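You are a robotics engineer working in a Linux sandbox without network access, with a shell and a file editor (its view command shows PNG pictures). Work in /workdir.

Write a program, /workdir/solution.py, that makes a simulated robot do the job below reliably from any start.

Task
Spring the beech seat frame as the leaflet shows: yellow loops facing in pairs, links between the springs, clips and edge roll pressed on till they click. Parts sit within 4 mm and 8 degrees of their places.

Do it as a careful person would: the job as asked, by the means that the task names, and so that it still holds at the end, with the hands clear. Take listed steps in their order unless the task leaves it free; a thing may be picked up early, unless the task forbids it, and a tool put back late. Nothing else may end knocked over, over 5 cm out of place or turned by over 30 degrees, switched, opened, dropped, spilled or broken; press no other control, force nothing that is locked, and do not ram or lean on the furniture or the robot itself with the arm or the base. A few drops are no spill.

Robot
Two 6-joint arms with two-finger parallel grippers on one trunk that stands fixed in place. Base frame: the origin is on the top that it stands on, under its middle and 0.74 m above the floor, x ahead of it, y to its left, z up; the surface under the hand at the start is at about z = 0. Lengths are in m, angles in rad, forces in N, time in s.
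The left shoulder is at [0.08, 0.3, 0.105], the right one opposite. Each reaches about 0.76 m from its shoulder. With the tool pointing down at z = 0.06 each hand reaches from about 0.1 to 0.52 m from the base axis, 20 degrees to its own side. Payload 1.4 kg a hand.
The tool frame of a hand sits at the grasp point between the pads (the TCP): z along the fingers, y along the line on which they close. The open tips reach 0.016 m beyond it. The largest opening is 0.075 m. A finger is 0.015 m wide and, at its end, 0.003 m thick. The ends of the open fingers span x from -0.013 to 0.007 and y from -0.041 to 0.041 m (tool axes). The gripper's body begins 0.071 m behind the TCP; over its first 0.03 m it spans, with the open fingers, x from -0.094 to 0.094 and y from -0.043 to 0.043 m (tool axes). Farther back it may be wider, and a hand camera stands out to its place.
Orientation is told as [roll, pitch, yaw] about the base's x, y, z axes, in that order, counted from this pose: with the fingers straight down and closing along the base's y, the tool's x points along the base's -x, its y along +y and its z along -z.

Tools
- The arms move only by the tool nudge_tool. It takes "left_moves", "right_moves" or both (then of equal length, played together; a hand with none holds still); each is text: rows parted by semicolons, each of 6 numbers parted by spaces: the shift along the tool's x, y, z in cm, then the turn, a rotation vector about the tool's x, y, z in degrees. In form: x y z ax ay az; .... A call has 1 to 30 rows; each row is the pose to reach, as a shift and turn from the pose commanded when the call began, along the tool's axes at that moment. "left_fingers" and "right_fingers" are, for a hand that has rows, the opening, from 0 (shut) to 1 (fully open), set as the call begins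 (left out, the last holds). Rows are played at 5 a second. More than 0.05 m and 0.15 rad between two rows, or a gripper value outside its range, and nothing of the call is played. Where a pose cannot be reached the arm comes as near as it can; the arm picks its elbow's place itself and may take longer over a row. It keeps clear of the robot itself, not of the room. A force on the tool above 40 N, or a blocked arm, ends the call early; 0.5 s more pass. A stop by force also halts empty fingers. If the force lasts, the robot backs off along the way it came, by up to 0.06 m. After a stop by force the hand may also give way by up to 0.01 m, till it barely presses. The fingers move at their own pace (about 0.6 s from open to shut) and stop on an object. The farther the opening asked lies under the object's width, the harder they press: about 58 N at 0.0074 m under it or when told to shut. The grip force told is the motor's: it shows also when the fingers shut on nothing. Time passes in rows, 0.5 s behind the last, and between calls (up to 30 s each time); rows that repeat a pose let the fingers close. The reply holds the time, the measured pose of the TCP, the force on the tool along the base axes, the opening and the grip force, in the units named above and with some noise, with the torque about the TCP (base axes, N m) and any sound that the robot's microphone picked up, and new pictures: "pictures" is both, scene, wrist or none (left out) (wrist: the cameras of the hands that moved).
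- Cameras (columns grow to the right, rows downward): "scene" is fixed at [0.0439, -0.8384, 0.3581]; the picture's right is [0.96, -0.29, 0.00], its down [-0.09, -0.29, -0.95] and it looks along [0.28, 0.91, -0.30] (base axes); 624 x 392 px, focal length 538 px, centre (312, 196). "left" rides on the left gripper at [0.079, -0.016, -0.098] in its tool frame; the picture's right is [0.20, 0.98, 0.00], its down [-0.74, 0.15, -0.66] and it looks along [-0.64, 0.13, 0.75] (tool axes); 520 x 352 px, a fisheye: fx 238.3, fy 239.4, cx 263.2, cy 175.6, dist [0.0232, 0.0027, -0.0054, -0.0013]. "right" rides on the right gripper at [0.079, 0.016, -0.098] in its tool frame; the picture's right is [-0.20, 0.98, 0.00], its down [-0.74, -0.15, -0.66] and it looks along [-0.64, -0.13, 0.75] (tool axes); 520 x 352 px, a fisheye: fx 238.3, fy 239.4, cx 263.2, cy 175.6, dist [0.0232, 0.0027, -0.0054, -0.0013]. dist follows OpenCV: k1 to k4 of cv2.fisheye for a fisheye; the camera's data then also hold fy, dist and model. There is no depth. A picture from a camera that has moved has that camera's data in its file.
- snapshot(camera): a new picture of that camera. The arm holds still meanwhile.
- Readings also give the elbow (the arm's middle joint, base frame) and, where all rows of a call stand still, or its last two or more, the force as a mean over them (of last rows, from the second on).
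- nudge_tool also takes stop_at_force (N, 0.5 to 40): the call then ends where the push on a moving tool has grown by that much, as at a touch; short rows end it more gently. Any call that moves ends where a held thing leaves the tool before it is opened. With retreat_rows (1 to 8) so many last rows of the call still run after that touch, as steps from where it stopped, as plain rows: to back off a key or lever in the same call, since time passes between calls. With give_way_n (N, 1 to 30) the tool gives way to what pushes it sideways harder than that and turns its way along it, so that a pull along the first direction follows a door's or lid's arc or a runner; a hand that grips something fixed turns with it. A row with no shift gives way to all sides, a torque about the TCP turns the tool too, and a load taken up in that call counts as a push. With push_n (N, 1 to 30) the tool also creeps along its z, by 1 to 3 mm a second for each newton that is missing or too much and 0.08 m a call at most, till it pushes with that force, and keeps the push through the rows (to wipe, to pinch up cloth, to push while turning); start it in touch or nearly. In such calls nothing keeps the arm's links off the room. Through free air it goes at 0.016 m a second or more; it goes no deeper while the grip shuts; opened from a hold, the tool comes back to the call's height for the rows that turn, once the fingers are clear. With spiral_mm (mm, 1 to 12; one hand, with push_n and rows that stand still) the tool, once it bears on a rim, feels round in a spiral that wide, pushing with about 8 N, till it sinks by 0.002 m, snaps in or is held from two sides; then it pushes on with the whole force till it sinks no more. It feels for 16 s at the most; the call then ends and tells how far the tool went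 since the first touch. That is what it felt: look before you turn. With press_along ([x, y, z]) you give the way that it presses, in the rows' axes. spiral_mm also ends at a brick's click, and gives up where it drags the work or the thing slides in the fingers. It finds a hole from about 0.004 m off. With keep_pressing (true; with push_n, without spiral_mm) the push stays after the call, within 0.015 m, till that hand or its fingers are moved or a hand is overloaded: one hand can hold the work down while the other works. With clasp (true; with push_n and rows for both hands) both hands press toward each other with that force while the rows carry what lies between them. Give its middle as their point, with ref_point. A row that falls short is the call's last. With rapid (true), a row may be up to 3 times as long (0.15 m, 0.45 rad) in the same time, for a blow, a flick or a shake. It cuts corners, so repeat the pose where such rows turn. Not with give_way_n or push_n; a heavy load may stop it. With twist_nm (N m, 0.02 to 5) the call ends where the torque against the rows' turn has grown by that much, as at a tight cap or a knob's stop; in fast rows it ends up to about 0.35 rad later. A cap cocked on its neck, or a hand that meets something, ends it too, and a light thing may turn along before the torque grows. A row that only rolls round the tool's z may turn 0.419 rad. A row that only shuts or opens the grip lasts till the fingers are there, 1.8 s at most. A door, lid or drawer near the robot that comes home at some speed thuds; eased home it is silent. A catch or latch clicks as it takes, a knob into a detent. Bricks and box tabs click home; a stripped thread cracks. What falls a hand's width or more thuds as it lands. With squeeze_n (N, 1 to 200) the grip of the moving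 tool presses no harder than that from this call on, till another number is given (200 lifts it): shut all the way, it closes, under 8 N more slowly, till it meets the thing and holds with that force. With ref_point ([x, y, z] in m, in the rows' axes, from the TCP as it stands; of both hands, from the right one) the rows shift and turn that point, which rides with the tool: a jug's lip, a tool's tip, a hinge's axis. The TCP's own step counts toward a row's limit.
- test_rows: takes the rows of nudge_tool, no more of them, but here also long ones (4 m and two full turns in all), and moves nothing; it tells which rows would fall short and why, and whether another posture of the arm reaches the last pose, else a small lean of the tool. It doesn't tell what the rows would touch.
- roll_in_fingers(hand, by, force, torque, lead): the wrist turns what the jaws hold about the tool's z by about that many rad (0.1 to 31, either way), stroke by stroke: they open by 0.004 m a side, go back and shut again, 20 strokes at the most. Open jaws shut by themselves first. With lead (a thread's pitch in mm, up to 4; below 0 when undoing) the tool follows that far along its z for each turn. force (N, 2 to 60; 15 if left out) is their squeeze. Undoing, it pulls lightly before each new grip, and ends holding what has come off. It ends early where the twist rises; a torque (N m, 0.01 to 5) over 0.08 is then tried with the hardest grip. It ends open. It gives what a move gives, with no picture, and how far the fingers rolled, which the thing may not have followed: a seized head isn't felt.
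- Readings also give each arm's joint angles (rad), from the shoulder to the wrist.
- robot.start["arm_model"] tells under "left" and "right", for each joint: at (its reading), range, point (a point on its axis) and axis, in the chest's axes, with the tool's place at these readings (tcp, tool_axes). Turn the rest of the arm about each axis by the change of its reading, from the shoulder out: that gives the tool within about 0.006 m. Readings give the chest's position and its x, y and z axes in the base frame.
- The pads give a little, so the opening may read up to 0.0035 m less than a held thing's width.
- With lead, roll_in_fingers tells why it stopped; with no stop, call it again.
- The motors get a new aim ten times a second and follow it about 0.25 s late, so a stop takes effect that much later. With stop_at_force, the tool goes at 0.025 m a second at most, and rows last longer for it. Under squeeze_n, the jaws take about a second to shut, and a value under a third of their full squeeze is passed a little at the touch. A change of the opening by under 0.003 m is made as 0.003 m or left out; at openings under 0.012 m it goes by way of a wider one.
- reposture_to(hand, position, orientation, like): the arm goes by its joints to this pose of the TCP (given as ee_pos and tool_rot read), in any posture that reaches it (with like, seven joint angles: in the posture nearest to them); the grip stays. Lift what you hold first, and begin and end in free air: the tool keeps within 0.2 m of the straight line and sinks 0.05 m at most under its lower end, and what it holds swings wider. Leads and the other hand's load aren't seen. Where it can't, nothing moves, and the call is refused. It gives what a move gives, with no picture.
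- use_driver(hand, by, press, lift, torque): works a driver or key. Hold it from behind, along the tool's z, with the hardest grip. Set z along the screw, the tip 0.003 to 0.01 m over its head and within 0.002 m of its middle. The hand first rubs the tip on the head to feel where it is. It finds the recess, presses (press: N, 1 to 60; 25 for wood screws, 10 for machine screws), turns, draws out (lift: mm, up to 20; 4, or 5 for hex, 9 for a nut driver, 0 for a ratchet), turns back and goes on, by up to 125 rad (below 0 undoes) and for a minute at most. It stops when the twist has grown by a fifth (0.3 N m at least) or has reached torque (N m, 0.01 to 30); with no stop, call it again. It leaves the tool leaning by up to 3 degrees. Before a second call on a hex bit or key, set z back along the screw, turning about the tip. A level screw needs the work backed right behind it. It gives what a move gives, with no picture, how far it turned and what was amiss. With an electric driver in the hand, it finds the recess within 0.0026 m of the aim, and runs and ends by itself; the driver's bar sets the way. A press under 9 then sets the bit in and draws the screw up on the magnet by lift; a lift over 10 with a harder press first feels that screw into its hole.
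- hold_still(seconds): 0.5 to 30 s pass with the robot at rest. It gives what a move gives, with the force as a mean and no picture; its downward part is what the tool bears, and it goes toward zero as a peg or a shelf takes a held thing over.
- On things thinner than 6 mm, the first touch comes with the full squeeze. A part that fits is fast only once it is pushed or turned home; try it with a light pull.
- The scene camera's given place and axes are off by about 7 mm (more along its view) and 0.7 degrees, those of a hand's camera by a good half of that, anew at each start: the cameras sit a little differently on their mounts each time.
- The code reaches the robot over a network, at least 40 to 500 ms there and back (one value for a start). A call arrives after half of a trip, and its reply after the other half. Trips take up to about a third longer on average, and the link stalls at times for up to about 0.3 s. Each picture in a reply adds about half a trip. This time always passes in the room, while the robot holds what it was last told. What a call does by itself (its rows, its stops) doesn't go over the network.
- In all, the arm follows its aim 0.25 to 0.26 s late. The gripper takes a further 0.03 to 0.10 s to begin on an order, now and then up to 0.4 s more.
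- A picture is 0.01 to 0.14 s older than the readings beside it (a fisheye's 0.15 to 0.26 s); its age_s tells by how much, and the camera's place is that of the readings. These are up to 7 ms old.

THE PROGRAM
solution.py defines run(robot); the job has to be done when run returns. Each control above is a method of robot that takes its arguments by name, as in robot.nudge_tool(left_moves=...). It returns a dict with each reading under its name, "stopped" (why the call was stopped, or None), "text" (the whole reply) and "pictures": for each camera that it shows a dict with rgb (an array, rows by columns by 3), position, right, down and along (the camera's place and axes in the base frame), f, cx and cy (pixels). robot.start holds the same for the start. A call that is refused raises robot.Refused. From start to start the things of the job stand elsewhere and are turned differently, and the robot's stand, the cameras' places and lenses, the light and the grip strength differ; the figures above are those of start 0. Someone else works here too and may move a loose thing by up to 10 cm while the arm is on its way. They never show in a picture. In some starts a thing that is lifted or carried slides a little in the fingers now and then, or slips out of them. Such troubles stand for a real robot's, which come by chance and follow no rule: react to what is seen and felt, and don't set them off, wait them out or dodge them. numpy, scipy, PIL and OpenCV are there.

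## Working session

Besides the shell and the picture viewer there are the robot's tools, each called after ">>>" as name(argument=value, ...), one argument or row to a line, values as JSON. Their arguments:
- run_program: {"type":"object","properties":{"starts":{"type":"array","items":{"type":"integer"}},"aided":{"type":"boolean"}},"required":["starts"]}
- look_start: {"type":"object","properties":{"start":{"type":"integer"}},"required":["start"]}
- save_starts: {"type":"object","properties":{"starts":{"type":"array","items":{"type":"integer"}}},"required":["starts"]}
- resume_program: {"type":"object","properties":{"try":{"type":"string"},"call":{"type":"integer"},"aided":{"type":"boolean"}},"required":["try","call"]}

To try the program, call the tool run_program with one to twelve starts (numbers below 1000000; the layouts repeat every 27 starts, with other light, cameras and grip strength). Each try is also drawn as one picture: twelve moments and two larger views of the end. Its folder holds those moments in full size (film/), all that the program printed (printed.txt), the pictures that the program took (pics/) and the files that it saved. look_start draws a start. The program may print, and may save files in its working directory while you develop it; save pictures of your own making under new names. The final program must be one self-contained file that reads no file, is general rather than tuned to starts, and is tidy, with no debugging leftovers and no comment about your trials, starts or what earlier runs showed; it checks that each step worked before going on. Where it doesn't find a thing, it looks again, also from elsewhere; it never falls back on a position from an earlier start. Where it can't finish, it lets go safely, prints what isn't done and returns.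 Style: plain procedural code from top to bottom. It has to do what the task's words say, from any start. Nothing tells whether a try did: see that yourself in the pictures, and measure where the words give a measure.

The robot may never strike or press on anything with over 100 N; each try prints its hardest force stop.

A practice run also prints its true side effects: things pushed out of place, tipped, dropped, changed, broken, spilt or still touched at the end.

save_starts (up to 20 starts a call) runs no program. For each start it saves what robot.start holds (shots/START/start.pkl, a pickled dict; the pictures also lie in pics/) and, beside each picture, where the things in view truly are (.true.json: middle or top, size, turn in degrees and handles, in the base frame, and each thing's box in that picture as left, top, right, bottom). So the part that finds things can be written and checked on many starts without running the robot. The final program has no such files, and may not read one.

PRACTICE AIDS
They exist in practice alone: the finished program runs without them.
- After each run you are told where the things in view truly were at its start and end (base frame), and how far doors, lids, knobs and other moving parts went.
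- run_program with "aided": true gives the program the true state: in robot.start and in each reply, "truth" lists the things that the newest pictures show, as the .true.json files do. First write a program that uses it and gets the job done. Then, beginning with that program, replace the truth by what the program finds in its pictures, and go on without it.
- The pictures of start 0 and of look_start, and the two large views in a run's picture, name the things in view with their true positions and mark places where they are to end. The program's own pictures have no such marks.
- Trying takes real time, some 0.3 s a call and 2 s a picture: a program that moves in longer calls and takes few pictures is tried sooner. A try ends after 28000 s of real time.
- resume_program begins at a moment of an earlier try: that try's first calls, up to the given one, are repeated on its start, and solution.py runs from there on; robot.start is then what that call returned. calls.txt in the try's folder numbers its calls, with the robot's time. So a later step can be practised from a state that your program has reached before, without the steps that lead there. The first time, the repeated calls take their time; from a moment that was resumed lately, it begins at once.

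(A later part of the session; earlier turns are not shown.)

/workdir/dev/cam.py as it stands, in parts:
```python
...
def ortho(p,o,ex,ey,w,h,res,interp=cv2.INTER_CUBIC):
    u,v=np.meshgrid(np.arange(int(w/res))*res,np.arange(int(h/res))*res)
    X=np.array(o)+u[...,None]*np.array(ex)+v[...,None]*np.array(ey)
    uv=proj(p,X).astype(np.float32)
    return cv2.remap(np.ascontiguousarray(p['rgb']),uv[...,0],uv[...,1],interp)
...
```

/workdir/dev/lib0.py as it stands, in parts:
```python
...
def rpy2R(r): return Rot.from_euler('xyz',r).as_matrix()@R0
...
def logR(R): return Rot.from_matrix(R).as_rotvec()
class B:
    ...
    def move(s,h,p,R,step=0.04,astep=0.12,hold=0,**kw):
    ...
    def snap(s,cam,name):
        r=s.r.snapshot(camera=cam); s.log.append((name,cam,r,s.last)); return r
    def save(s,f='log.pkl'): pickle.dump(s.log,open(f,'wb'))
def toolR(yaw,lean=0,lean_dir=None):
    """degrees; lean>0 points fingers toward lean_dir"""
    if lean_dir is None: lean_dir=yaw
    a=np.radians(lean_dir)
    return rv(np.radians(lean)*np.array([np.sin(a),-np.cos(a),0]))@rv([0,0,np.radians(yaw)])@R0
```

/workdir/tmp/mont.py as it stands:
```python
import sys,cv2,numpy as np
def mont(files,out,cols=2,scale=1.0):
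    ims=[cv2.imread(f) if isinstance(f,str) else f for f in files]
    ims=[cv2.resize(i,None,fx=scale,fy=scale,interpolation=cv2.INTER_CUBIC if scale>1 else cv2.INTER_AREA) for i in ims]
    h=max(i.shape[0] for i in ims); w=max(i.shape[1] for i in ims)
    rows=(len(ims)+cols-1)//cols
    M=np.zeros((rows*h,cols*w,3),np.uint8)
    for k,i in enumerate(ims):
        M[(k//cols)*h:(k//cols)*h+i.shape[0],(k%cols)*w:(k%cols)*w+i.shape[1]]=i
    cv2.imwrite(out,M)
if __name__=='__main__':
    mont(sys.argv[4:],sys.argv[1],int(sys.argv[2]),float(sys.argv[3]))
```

```bash
cd /workdir; cat > dev/kin.py <<'E'
import numpy as np
from scipy.spatial.transform import Rotation as Rot
def Rx(a): c,s=np.cos(a),np.sin(a); return np.array([[1,0,0],[0,c,-s],[0,s,c]])
def Ry(a): c,s=np.cos(a),np.sin(a); return np.array([[c,0,s],[0,1,0],[-s,0,c]])
def Rz(a): c,s=np.cos(a),np.sin(a); return np.array([[c,-s,0],[s,c,0],[0,0,1]])
def fk(h,q):
    sg=1 if h=='right' else -1
    q1,q2,_,q4,q5,q6,q7=q
    A=Rz(sg*q1); p=np.array([0.06,-sg*0.3,0.105])+A@[0.02,0,0]
    A=A@Ry(q2); p=p+A@[0,0,0.264]
    A=A@Ry(q4); p=p+A@[-0.06,0,0.245]
    A=A@Ry(q5); p=p+A@[0,0,0.074]
    A=A@Rx(sg*(q6-np.pi/2))@Rz(sg*q7)
    return p+A@[0.044,0,0.166],A
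if __name__=='__main__':
    import pickle,sys
    sys.path.insert(0,'dev'); from lib0 import *
    L=[]
    for f in ['runs/004_start0/log.pkl','runs/005_start27/log.pkl']:
        L+=[('left',x[3]) for x in pickle.load(open(f,'rb'))]
    for s in (0,9): 
        st=pickle.load(open(f'shots/{s}/start.pkl','rb')); L+=[('left',st),('right',st)]
    for h,r in L:
        p,R=fk(h,r[h+'_joint angles'])
        print(h,np.round((p-r[h+'_ee_pos'])*1000,1),np.round(np.degrees(logR(R.T@rpy2R(r[h+'_tool_rot']))),2),r[h+'_joint angles'])
E
python3 dev/kin.py; python3 tmp/mont.py tmp/m.png 3 1.2 runs/005_start{27,54,81}/pics/002_left.png; python3 tmp/mont.py tmp/m.png 3 1.2 $(for s in 27 54 81; do ls runs/005_start$s/pics/*left.png | sed -n '3p;5p'; done)
```

```text
left [-0.3 -0.4 -0.3] [-0.06 -0.06 -0.09] [0.124, 0.152, 0.0, 1.206, 1.297, 1.553, -0.037]
left [-0.3 -0.1  0.6] [-0.05  0.05 -0.04] [0.286, 0.216, 0.0, 1.133, 1.216, 1.726, 0.234]
left [-0.1 -0.  -0.4] [-0.08 -0.14 -0.06] [0.094, 0.442, 0.0, 0.915, 1.267, 1.707, 0.232]
left [-0.2 -0.   0.8] [0.06 0.   0.01] [0.377, 0.663, 0.0, 0.541, 1.463, 1.826, 0.482]
left [-0.3  0.   0. ] [-0.03 -0.09  0.01] [0.251, 0.506, 0.0, 1.154, 1.101, 1.752, 0.393]
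left [-0.5  0.3  0.4] [-0.01  0.05  0.02] [-0.152, 0.757, 0.0, 0.304, 1.374, 1.525, -0.059]
left [0.1 0.1 0.3] [0.07 0.09 0.01] [0.075, 0.773, 0.0, 0.279, 1.382, 1.653, 0.105]
left [-0.3  0.1  0. ] [ 0.01 -0.03 -0.08] [0.075, 0.773, 0.0, 0.279, 1.384, 1.653, 0.105]
left [-0.2  0.   0.5] [ 0.06  0.02 -0.  ] [0.124, 0.782, 0.0, 0.272, 1.388, 1.686, 0.145]
left [-0.5  0.3  0.3] [ 0.06 -0.01 -0.02] [-0.11, 0.288, 0.0, 1.391, 0.787, 1.553, -0.03]
left [-0.1 -0.4  0.2] [-0.1   0.03  0.  ] [-0.356, 0.328, 0.0, 1.3, 0.819, 1.396, -0.22]
left [-0.2 -0.5 -0.3] [-0.05  0.01 -0.05] [-0.574, 0.527, 0.0, 1.016, 0.953, 1.264, -0.4]
left [-0.   0.7  0.7] [ 0.06  0.14 -0.  ] [-0.463, 0.527, 0.0, 1.216, 0.965, 1.393, -0.363]
left [-0.3  0.4  0.3] [0.06 0.02 0.  ] [0.014, 0.403, 0.0, 1.414, 0.894, 1.597, 0.07]
left [-0.1  0.2  0.6] [ 0.01  0.03 -0.  ] [0.007, 0.438, 0.0, 1.285, 1.421, 1.56, 0.01]
right [ 0.6 -0.4  0.6] [-0.04  0.08  0.  ] [0.009, 0.468, 0.0, 1.251, 1.459, 1.559, 0.012]
left [ 0.4 -0.1  0.3] [ 0.01  0.14 -0.06] [0.009, 0.436, 0.0, 1.37, 1.333, 1.557, 0.012]
right [ 0.1 -0.3  0.2] [-0.04  0.05 -0.  ] [-1.028, 0.03, 0.0, 1.791, 1.312, 1.581, -1.021][ WARN:0@0.009] global loadsave.cpp:275 findDecoder imread_('runs/005_start27/pics/002_left.png'): can't open/read file: check file path/integrity
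[ WARN:0@0.009] global loadsave.cpp:275 findDecoder imread_('runs/005_start54/pics/002_left.png'): can't open/read file: check file path/integrity
[ WARN:0@0.009] global loadsave.cpp:275 findDecoder imread_('runs/005_start81/pics/002_left.png'): can't open/read file: check file path/integrity
Traceback (most recent call last):
  File "/workdir/tmp/mont.py", line 12, in <module>
    mont(sys.argv[4:],sys.argv[1],int(sys.argv[2]),float(sys.argv[3]))
    ~~~~^^^^^^^^^^^^^^^^^^^^^^^^^^^^^^^^^^^^^^^^^^^^^^^^^^^^^^^^^^^^^^
  File "/workdir/tmp/mont.py", line 4, in mont
    ims=[cv2.resize(i,None,fx=scale,fy=scale,interpolation=cv2.INTER_CUBIC if scale>1 else cv2.INTER_AREA) for i in ims]
         ~~~~~~~~~~^^^^^^^^^^^^^^^^^^^^^^^^^^^^^^^^^^^^^^^^^^^^^^^^^^^^^^^^^^^^^^^^^^^^^^^^^^^^^^^^^^^^^^^
cv2.error: OpenCV(4.12.0) /io/opencv/modules/imgproc/src/resize.cpp:4208: error: (-215:Assertion failed) !ssize.empty() in function 'resize'
```

View /workdir/tmp/m.png

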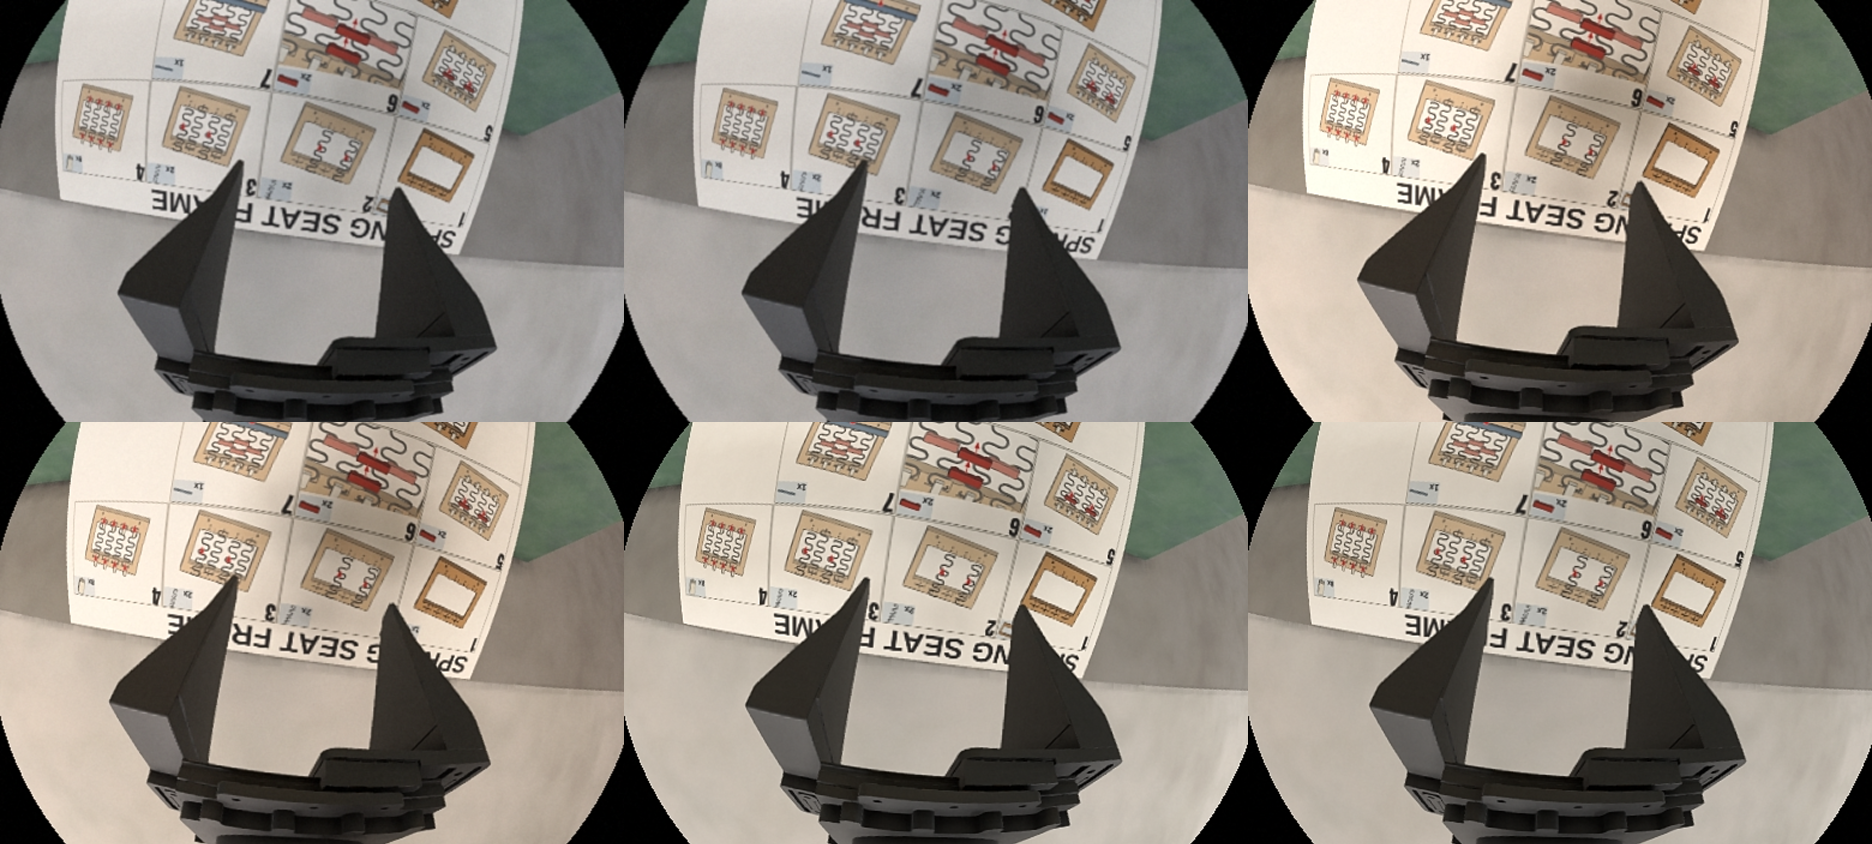

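```bash
cd /workdir; cat > dev/ik.py <<'E'
LO=np.array([-2.583,-1.536,0.035,-1.536,0.035,-2.059]); HI=np.array([3.019,2.059,3.054,1.536,3.107,2.059])
def Rz(a): c,s=np.cos(a),np.sin(a); return np.array([[c,-s,0],[s,c,0],[0,0,1]])
def ik(h,p,R):
    sg=1 if h=='right' else -1
    W=np.array(p)-R@[0.044,0,0.166]-[0.06,-sg*0.3,0.105]
    phi=np.arctan2(W[1],W[0]); A=Rz(-phi)@R
    c=np.arcsin(np.clip(-A[1,2],-1,1)); b=np.arctan2(A[0,2],A[2,2])%(2*np.pi); d=np.arctan2(A[1,0],A[1,1])
    r=np.hypot(W[0],W[1])-0.02-0.074*np.sin(b); z=W[2]-0.074*np.cos(b)
    l1,l2=0.264,np.hypot(0.245,0.06); D=np.hypot(r,z)
    ce=(D*D-l1*l1-l2*l2)/(2*l1*l2)
    if abs(ce)>1: return None,-1
    e=np.arccos(ce); q2=np.arctan2(r,z)-np.arctan2(l2*np.sin(e),l1+l2*np.cos(e)); q4=e+np.arctan2(0.06,0.245)
    q=np.array([sg*phi,q2,q4,b-q2-q4,sg*c+np.pi/2,sg*d])
    return q,min(np.min(q-LO),np.min(HI-q),e)
E
cat dev/lib0.py dev/ik.py > solution.py; cat >> solution.py <<'E'
def campose(h,c,R): return c-R@np.array([0.079,-0.016 if h=='left' else 0.016,-0.098])
def run(robot):
    b=B(robot)
    BR=np.array([0.5675,0.0253,0.004]); BL=np.array([0.5358,0.4467,0.006]); TR=np.array([0.7193,0.0351,0.2701])
    ex=(BR-BL)/np.linalg.norm(BR-BL); ey=(TR-BR)/np.linalg.norm(TR-BR); n=np.cross(ex,ey)
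    if n[0]>0: n=-n
    b.move('left',(0.42,0.3,0.25),toolR(4,35))
    for i,(u,v) in enumerate([(0.06,0.22),(0.16,0.22),(0.26,0.22),(0.33,0.22),(0.26,0.14),(0.16,0.14),(0.06,0.14),(0.11,0.055),(0.31,0.055)]):
        for lean in range(40,90,3):
            R=toolR(4,lean); c=BL+u*ex+v*ey+n*0.158
            if v<0.1: 
                R=toolR(4,lean-12); c=BL+u*ex+v*ey+0.158*(n*0.96+ey*0.28)
            p=campose('left',c,R)
            if ik('left',p,R)[1]>0.03: break
        else: continue
        r=b.move('left',p,R,hold=2)
        r=b.snap('left','leaf%d'%i)
    b.move('left',(0.42,0.3,0.2),toolR(4,25))
    b.save()
import builtins
print=lambda *a: builtins.print(*a,file=open('log.txt','a'))
E
```

```text
(no output)
```

>>> run_program(
  starts=[81],
)

```text
start 81: the program ran to its end; ended at 20 s after 20 calls; force stops 0; side effects: none; picture: runs/006_start81/film.png
truly, at the start (base frame, m): beech seat frame middle [0.32, 0.131, 0.022], turned 102.0 degrees; zigzag spring middle [0.255, 0.474, 0.01], turned -8.0 degrees; zigzag spring middle [0.339, 0.472, 0.01], turned 0.0 degrees; zigzag spring middle [0.431, 0.491, 0.01], turned -179.0 degrees; zigzag spring middle [0.503, 0.458, 0.01], turned -2.0 degrees; spring link middle [0.356, -0.218, 0.01], turned -91.0 degrees; spring link middle [0.413, -0.17, 0.01], turned -102.0 degrees; spring link middle [0.471, -0.177, 0.01], turned -76.0 degrees; spring link middle [0.548, -0.21, 0.01], turned 174.0 degrees; spring clip middle [0.242, -0.203, 0.019], turned -91.0 degrees; spring clip middle [0.241, -0.249, 0.019], turned -91.0 degrees; spring clip middle [0.24, -0.295, 0.019], turned -91.0 degrees; spring clip middle [0.24, -0.341, 0.019], turned -91.0 degrees; spring clip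 middle [0.298, -0.204, 0.019], turned -91.0 degrees; spring clip middle [0.297, -0.25, 0.019], turned -91.0 degrees; spring clip middle [0.296, -0.296, 0.019], turned -91.0 degrees
truly, at the end (base frame, m): beech seat frame middle [0.32, 0.131, 0.022], turned 102.0 degrees; zigzag spring middle [0.339, 0.472, 0.01], turned 0.0 degrees; zigzag spring middle [0.431, 0.491, 0.01], turned -179.0 degrees; zigzag spring middle [0.503, 0.458, 0.01], turned -2.0 degrees; spring link middle [0.356, -0.218, 0.01], turned -91.0 degrees; spring link middle [0.413, -0.17, 0.01], turned -102.0 degrees; spring link middle [0.471, -0.177, 0.01], turned -76.0 degrees; spring link middle [0.548, -0.21, 0.01], turned 174.0 degrees; spring clip middle [0.242, -0.203, 0.019], turned -91.0 degrees; spring clip middle [0.241, -0.249, 0.019], turned -91.0 degrees; spring clip middle [0.24, -0.295, 0.019], turned -91.0 degrees; spring clip middle [0.24, -0.341, 0.019], turned -91.0 degrees; spring clip middle [0.298, -0.204, 0.019], turned -91.0 degrees; spring clip middle [0.297, -0.25, 0.019], turned -91.0 degrees; spring clip middle [0.296, -0.296, 0.019], turned -91.0 degrees; spring clip middle [0.296, -0.342, 0.019], turned -91.0 degrees
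```

```bash
cd /workdir; cat runs/006_start81/log.txt | cut -c1-120; cat > tmp/a.py <<'E'
import sys; sys.path.insert(0,'dev'); sys.path.insert(0,'tmp')
from cam import *; from mont import mont
L=pickle.load(open('runs/006_start81/log.pkl','rb'))
BR=np.array([0.5675,0.0253,0.004]); BL=np.array([0.5358,0.4467,0.006]); TR=np.array([0.7193,0.0351,0.2701])
ex=(BR-BL)/np.linalg.norm(BR-BL); ey=(TR-BR)/np.linalg.norm(TR-BR)
uv=[(0.06,0.22),(0.16,0.22),(0.26,0.22),(0.34,0.22),(0.26,0.14),(0.16,0.14),(0.06,0.14),(0.11,0.055),(0.31,0.055)]
ims=[]
for n,c,r,l in L:
    u,v=uv[int(n[4:])]; p=r['pictures']['left']
    o=BL+(u-0.06)*ex+(v+0.06)*ey
    ims.append(ortho(p,o,ex,-ey,0.12,0.12,0.0002)[...,::-1])
mont(ims,'tmp/m.png',3)
E
python3 tmp/a.py
```

```text
left t=1.8 cmd [0.42 0.3  0.25] err mm [-0.7 -1.6 -2.6] deg [-0.3  0.8 -0.7] F [3.5, 0.6, 2.2] w 0.0749 None
left t=4.1 cmd [0.6351 0.4079 0.2967] err mm [-0.7  0.2  5.5] deg [ 0.1 -0.9  0.4] F [-6.0, -1.7, -3.5] w 0.0749 None
left t=5.8 cmd [0.6426 0.3081 0.2962] err mm [  2.    0.7 -10.3] deg [ 0.   1.  -0.6] F [-1.4, 0.2, -2.4] w 0.0749 None
left t=7.4 cmd [0.6488 0.2083 0.3022] err mm [-1.5 -0.6  6.1] deg [-0.2 -0.8 -0.5] F [-2.9, 0.5, -2.1] w 0.0749 None
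left t=8.9 cmd [0.6482 0.1381 0.3207] err mm [  2.5  -2.1 -16.1] deg [ 0.9  2.  -0.4] F [5.6, -2.7, 3.5] w 0.0749 None
left t=10.9 cmd [0.61   0.2058 0.1804] err mm [-0.2 -1.1  5.8] deg [ 0.4 -1.3  0. ] F [-4.3, 1.5, -1.9] w 0.0749 None
left t=12.6 cmd [0.6025 0.3055 0.1809] err mm [-2.8  0.4 -7.9] deg [0.4 1.  0.5] F [-8.1, -0.8, -5.0] w 0.0749 None
left t=14.3 cmd [0.595  0.4053 0.1814] err mm [-2.2  0.8  5.1] deg [ 0.4 -0.7  0.5] F [-6.7, -1.8, -3.9] w 0.0749 None
left t=15.9 cmd [0.5763 0.354  0.1175] err mm [ 1.3  0.6 10.7] deg [-0.2 -2.  -0.3] F [0.2, -0.1, 1.3] w 0.0749 None
left t=18.2 cmd [0.5937 0.1547 0.1226] err mm [-0.  -2.1  8.3] deg [-0.3 -0.7 -0.6] F [-2.0, 0.6, -0.3] w 0.0749 None
left t=20.2 cmd [0.42 0.3  0.2 ] err mm [7.3 2.5 0.3] deg [ 0.5 -0.9  0.4] F [3.8, -0.3, 1.5] w 0.0749 None
```

View /workdir/tmp/m.png

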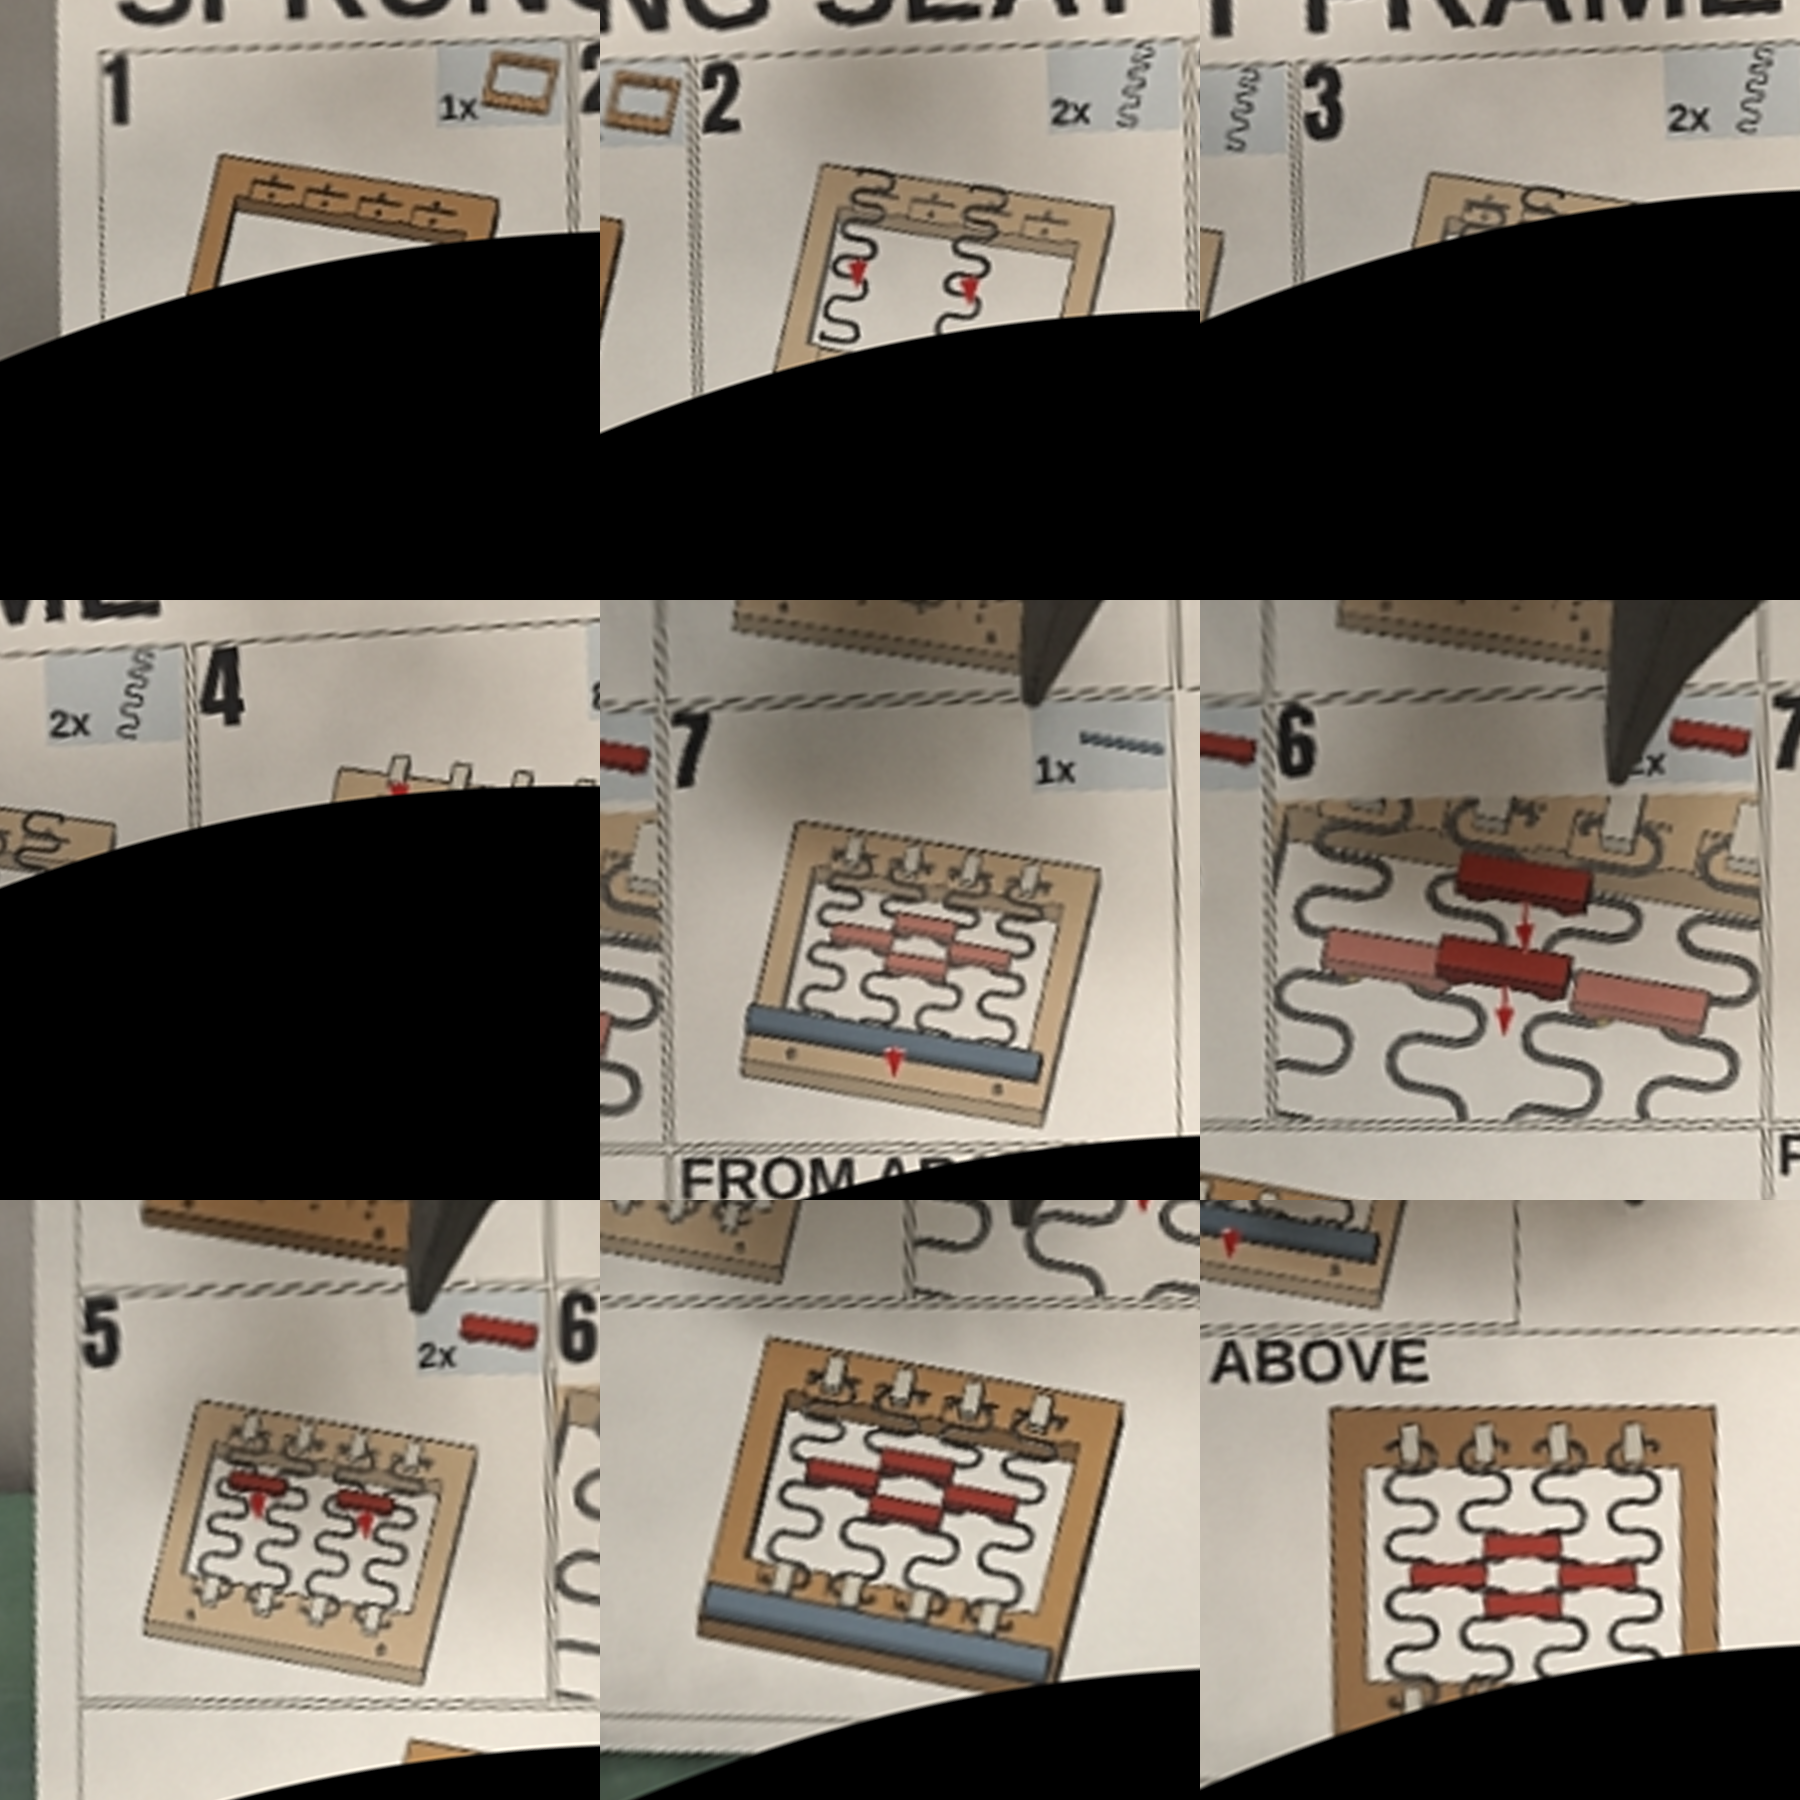

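```bash
cd /workdir
cat dev/lib0.py dev/ik.py > solution.py; cat >> solution.py <<'E'
def look(b,h,tgt,yaw,z,lean=0,name='',back=0.01):
    for l in range(lean,70,3):
        R=toolR(yaw,l); p=np.array(tgt)-R[:,2]*z+R[:,0]*(-back)
        if ik(h,p,R)[1]>0.03: break
    else: print('no',name); return
    b.move(h,p,R,hold=2); b.snap(h,name)
def run(robot):
    b=B(robot)
    for i,(t,yaw,z) in enumerate([((0.34,0.47,0.0),0,0.08),((0.34,0.47,0.0),0,0.04),((0.34,0.47,0.0),45,0.06),((0.34,0.47,0.0),90,0.06),((0.34,0.52,0.0),90,0.05),((0.34,0.42,0.0),-45,0.06)]):
        look(b,'left',t,yaw,z+0.02,name='spring%d'%i)
    look(b,'left',(0.34,0.47,0.01),0,0.05,lean=35,name='spring6')
    look(b,'left',(0.34,0.47,0.01),0,0.04,lean=55,name='spring7')
    b.move('left',(0.3,0.35,0.14),toolR(0,0))
    F=np.array([0.32,0.131,0.03]); a=np.radians(12); ex=np.array([np.cos(a),np.sin(a),0]); ey=np.array([-np.sin(a),np.cos(a),0])
    for i,(u,v,yaw,z,lean) in enumerate([(0,0,0,0.2,0),(0,0,-40,0.2,0),(0,0,-90,0.2,0),(0.1,0.09,12,0.045,0),(0.1,0.0,12,0.045,0),(0.1,-0.09,-20,0.045,0),(0.1,-0.09,-78,0.045,0),(0.1,0,-78,0.045,0),(0.1,0.09,-78,0.045,0),(-0.1,0.09,-78,0.045,0),(-0.1,0,-78,0.045,0),(-0.1,-0.09,-78,0.045,0),(-0.1,-0.09,12,0.045,0),(-0.1,0,12,0.045,0),(-0.1,0.09,12,0.045,0),(-0.1,0.03,-130,0.045,0),(0.1,0.09,12,0.05,35)]):
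        look(b,'left',F+u*ex+v*ey,yaw,z,lean=lean,name='frame%d'%i)
    b.move('left',(0.3,0.35,0.14),toolR(0,0))
    for i,(t,yaw,z,lean) in enumerate([((0.27,-0.27,0.03),0,0.1,0),((0.27,-0.27,0.03),0,0.04,0),((0.27,-0.27,0.03),90,0.04,0),((0.27,-0.27,0.03),-60,0.04,0),((0.30,-0.27,0.03),0,0.04,30)]):
        look(b,'right',t,yaw,z,lean=lean,name='clip%d'%i)
    for i,(t,yaw,z,lean) in enumerate([((0.40,-0.2,0.02),0,0.04,0),((0.40,-0.2,0.02),90,0.04,0),((0.41,-0.2,0.02),0,0.04,35),((0.47,-0.2,0.02),0,0.03,55),((0.35,-0.08,0.03),20,0.1,0),((0.28,-0.08,0.03),60,0.06,0)]):
        look(b,'right',t,yaw,z,lean=lean,name='link%d'%i)
    b.save()
import builtins
print=lambda *a: builtins.print(*a,file=open('log.txt','a'))
E
```

```text
(no output)
```

>>> run_program(
  starts=[81],
)

```text
start 81: the program ran to its end; ended at 96 s after 72 calls; force stops 0; side effects: none; picture: runs/007_start81/film.png
truly, at the start (base frame, m): beech seat frame middle [0.32, 0.131, 0.022], turned 102.0 degrees; zigzag spring middle [0.255, 0.474, 0.01], turned -8.0 degrees; zigzag spring middle [0.339, 0.472, 0.01], turned 0.0 degrees; zigzag spring middle [0.431, 0.491, 0.01], turned -179.0 degrees; zigzag spring middle [0.503, 0.458, 0.01], turned -2.0 degrees; spring link middle [0.356, -0.218, 0.01], turned -91.0 degrees; spring link middle [0.413, -0.17, 0.01], turned -102.0 degrees; spring link middle [0.471, -0.177, 0.01], turned -76.0 degrees; spring link middle [0.548, -0.21, 0.01], turned 174.0 degrees; spring clip middle [0.242, -0.203, 0.019], turned -91.0 degrees; spring clip middle [0.241, -0.249, 0.019], turned -91.0 degrees; spring clip middle [0.24, -0.295, 0.019], turned -91.0 degrees; spring clip middle [0.24, -0.341, 0.019], turned -91.0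 degrees; spring clip middle [0.298, -0.204, 0.019], turned -91.0 degrees; spring clip middle [0.297, -0.25, 0.019], turned -91.0 degrees; spring clip middle [0.296, -0.296, 0.019], turned -91.0 degrees
truly, at the end (base frame, m): beech seat frame middle [0.32, 0.131, 0.022], turned 102.0 degrees; zigzag spring middle [0.255, 0.474, 0.01], turned -8.0 degrees; zigzag spring middle [0.339, 0.472, 0.01], turned 0.0 degrees; zigzag spring middle [0.431, 0.491, 0.01], turned -179.0 degrees; zigzag spring middle [0.503, 0.458, 0.01], turned -2.0 degrees; spring link middle [0.356, -0.218, 0.01], turned -91.0 degrees; spring link middle [0.413, -0.17, 0.01], turned -102.0 degrees; spring link middle [0.471, -0.177, 0.01], turned -76.0 degrees; spring link middle [0.548, -0.21, 0.01], turned 174.0 degrees; spring clip middle [0.242, -0.203, 0.019], turned -91.0 degrees; spring clip middle [0.241, -0.249, 0.019], turned -91.0 degrees; spring clip middle [0.24, -0.295, 0.019], turned -91.0 degrees; spring clip middle [0.24, -0.341, 0.019], turned -91.0 degrees; spring clip middle [0.298, -0.204, 0.019], turned -91.0 degrees; spring clip middle [0.297, -0.25, 0.019], turned -91.0 degrees; spring clip middle [0.296, -0.296, 0.019], turned -91.0 degrees
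```

```bash
cd /workdir; cat > tmp/sh.py <<'E'
import sys; sys.path.insert(0,'dev'); sys.path.insert(0,'tmp')
from cam import *; from mont import mont
def load(run):
    return {n:r['pictures'][c] for n,c,r,l in pickle.load(open(f'runs/{run}/log.pkl','rb'))}
if __name__=='__main__':
    P=load(sys.argv[1]); ims=[]
    for n in sys.argv[4:]:
        im=P[n]['rgb'][:260,:,::-1].copy(); cv2.putText(im,n,(5,250),0,0.5,(0,255,255),1); ims.append(im)
    mont(ims,'tmp/m.png',int(sys.argv[2]),float(sys.argv[3]))
E
python3 tmp/sh.py 007_start81 2 1.7 spring{1,3,7} frame{1,4,10} clip{1,4}
```

```text
(no output)
```

View /workdir/tmp/m.png

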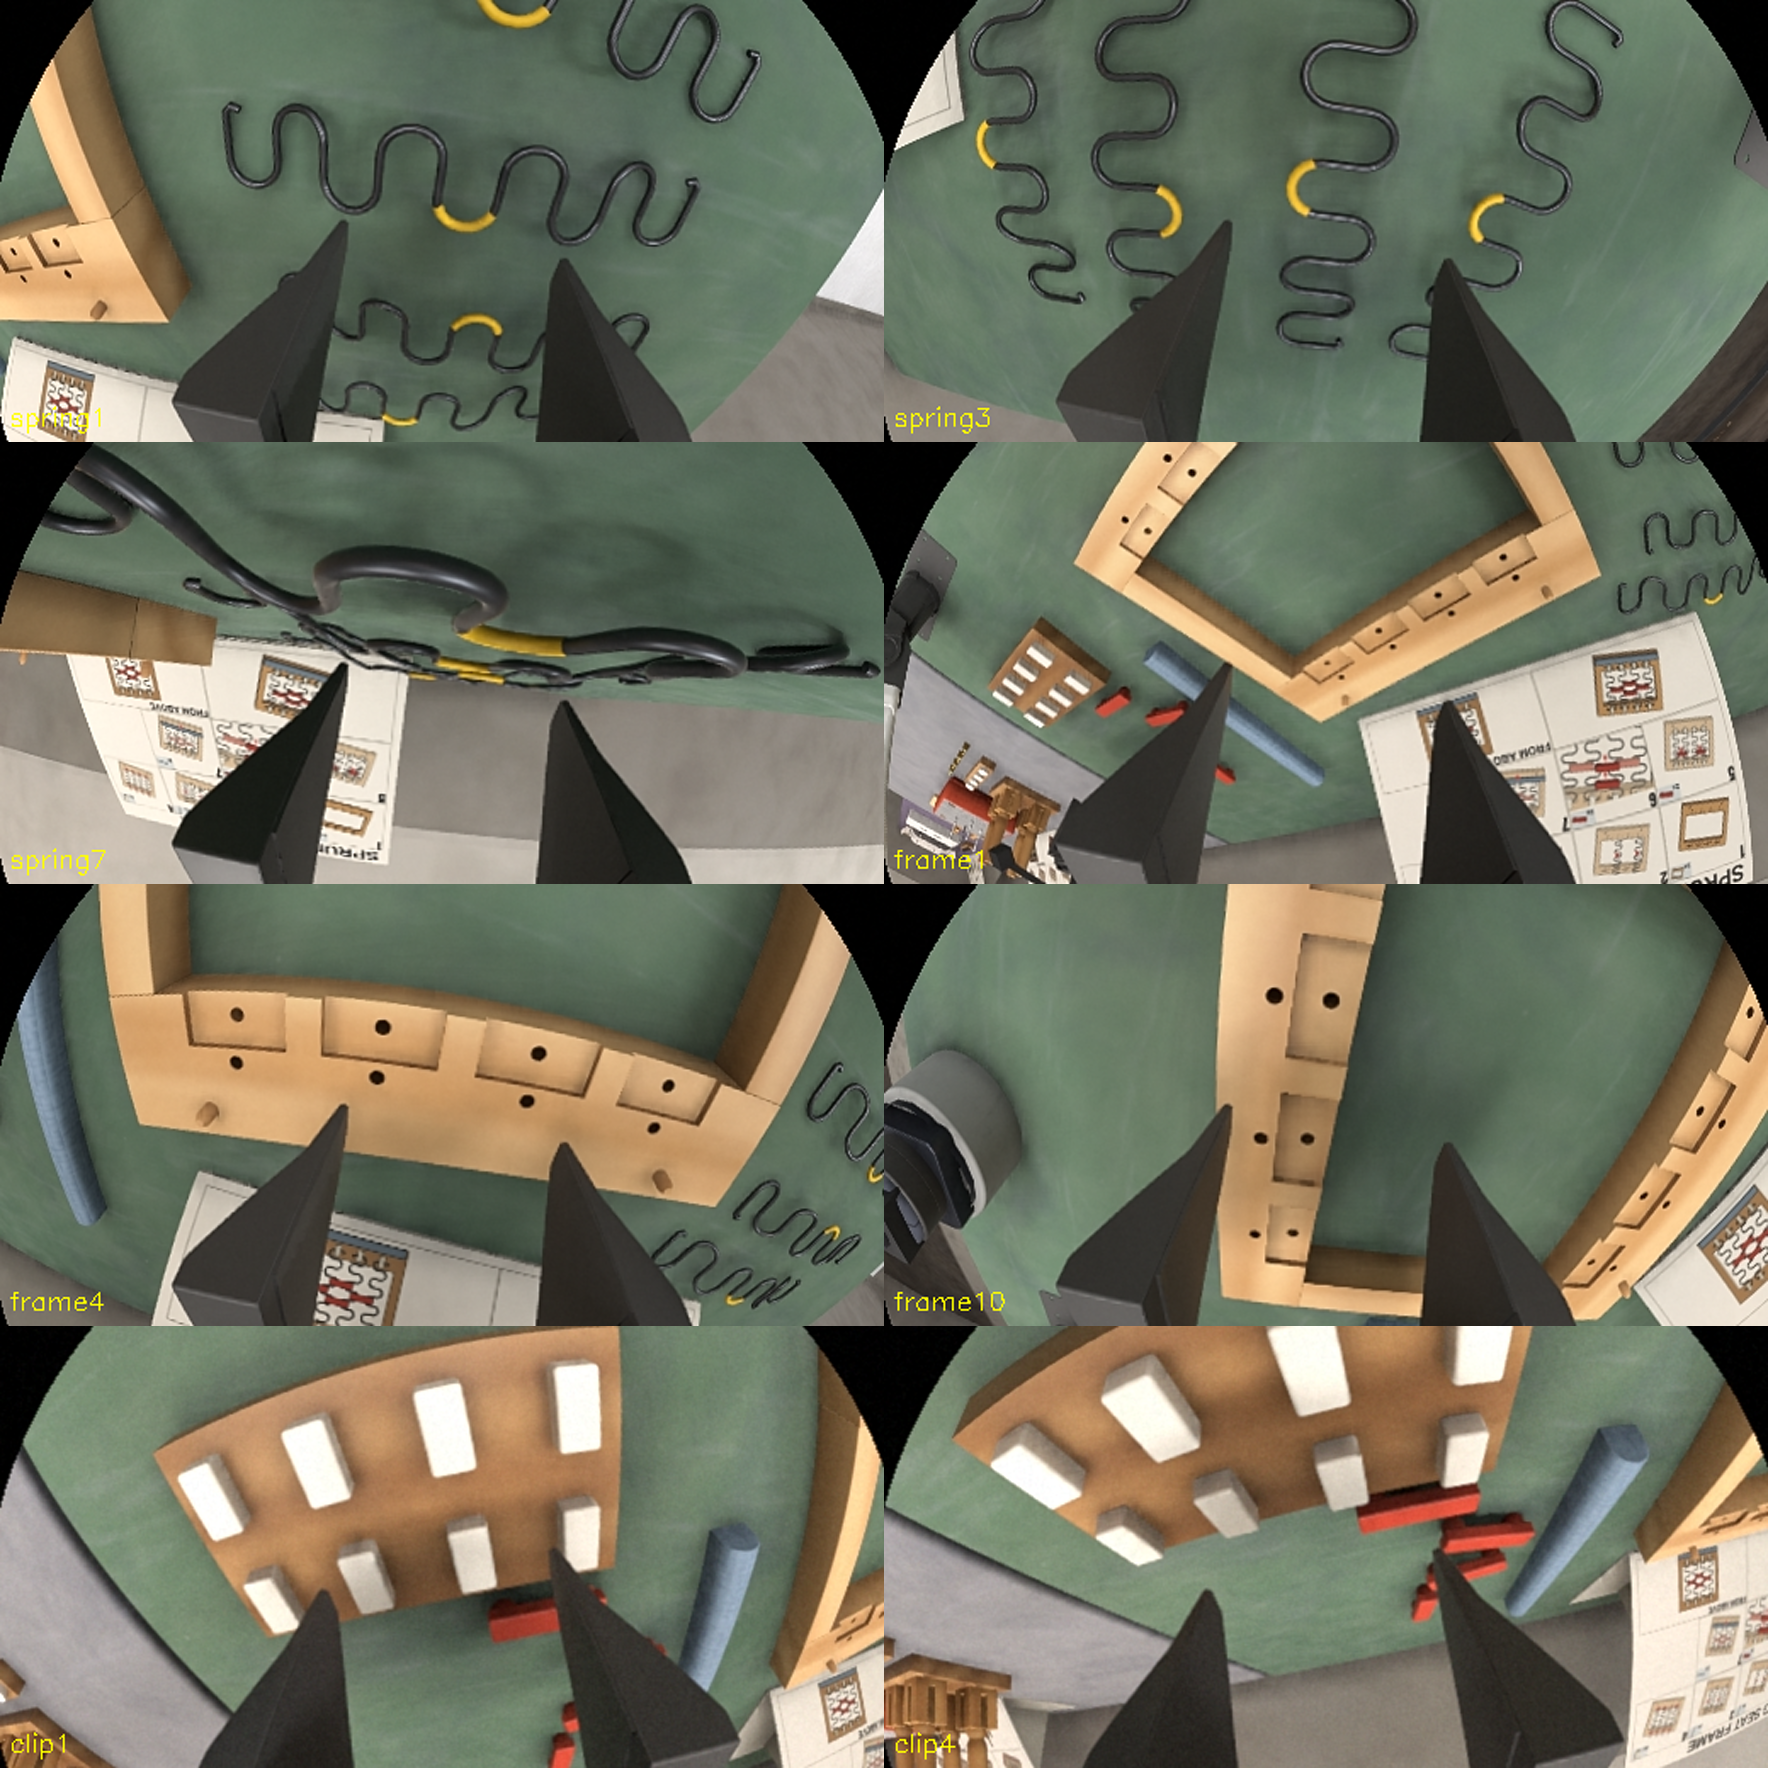

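```bash
cd /workdir; python3 tmp/sh.py 007_start81 2 1.7 link{0,1,2,3,5} frame16
```

```text
(no output)
```

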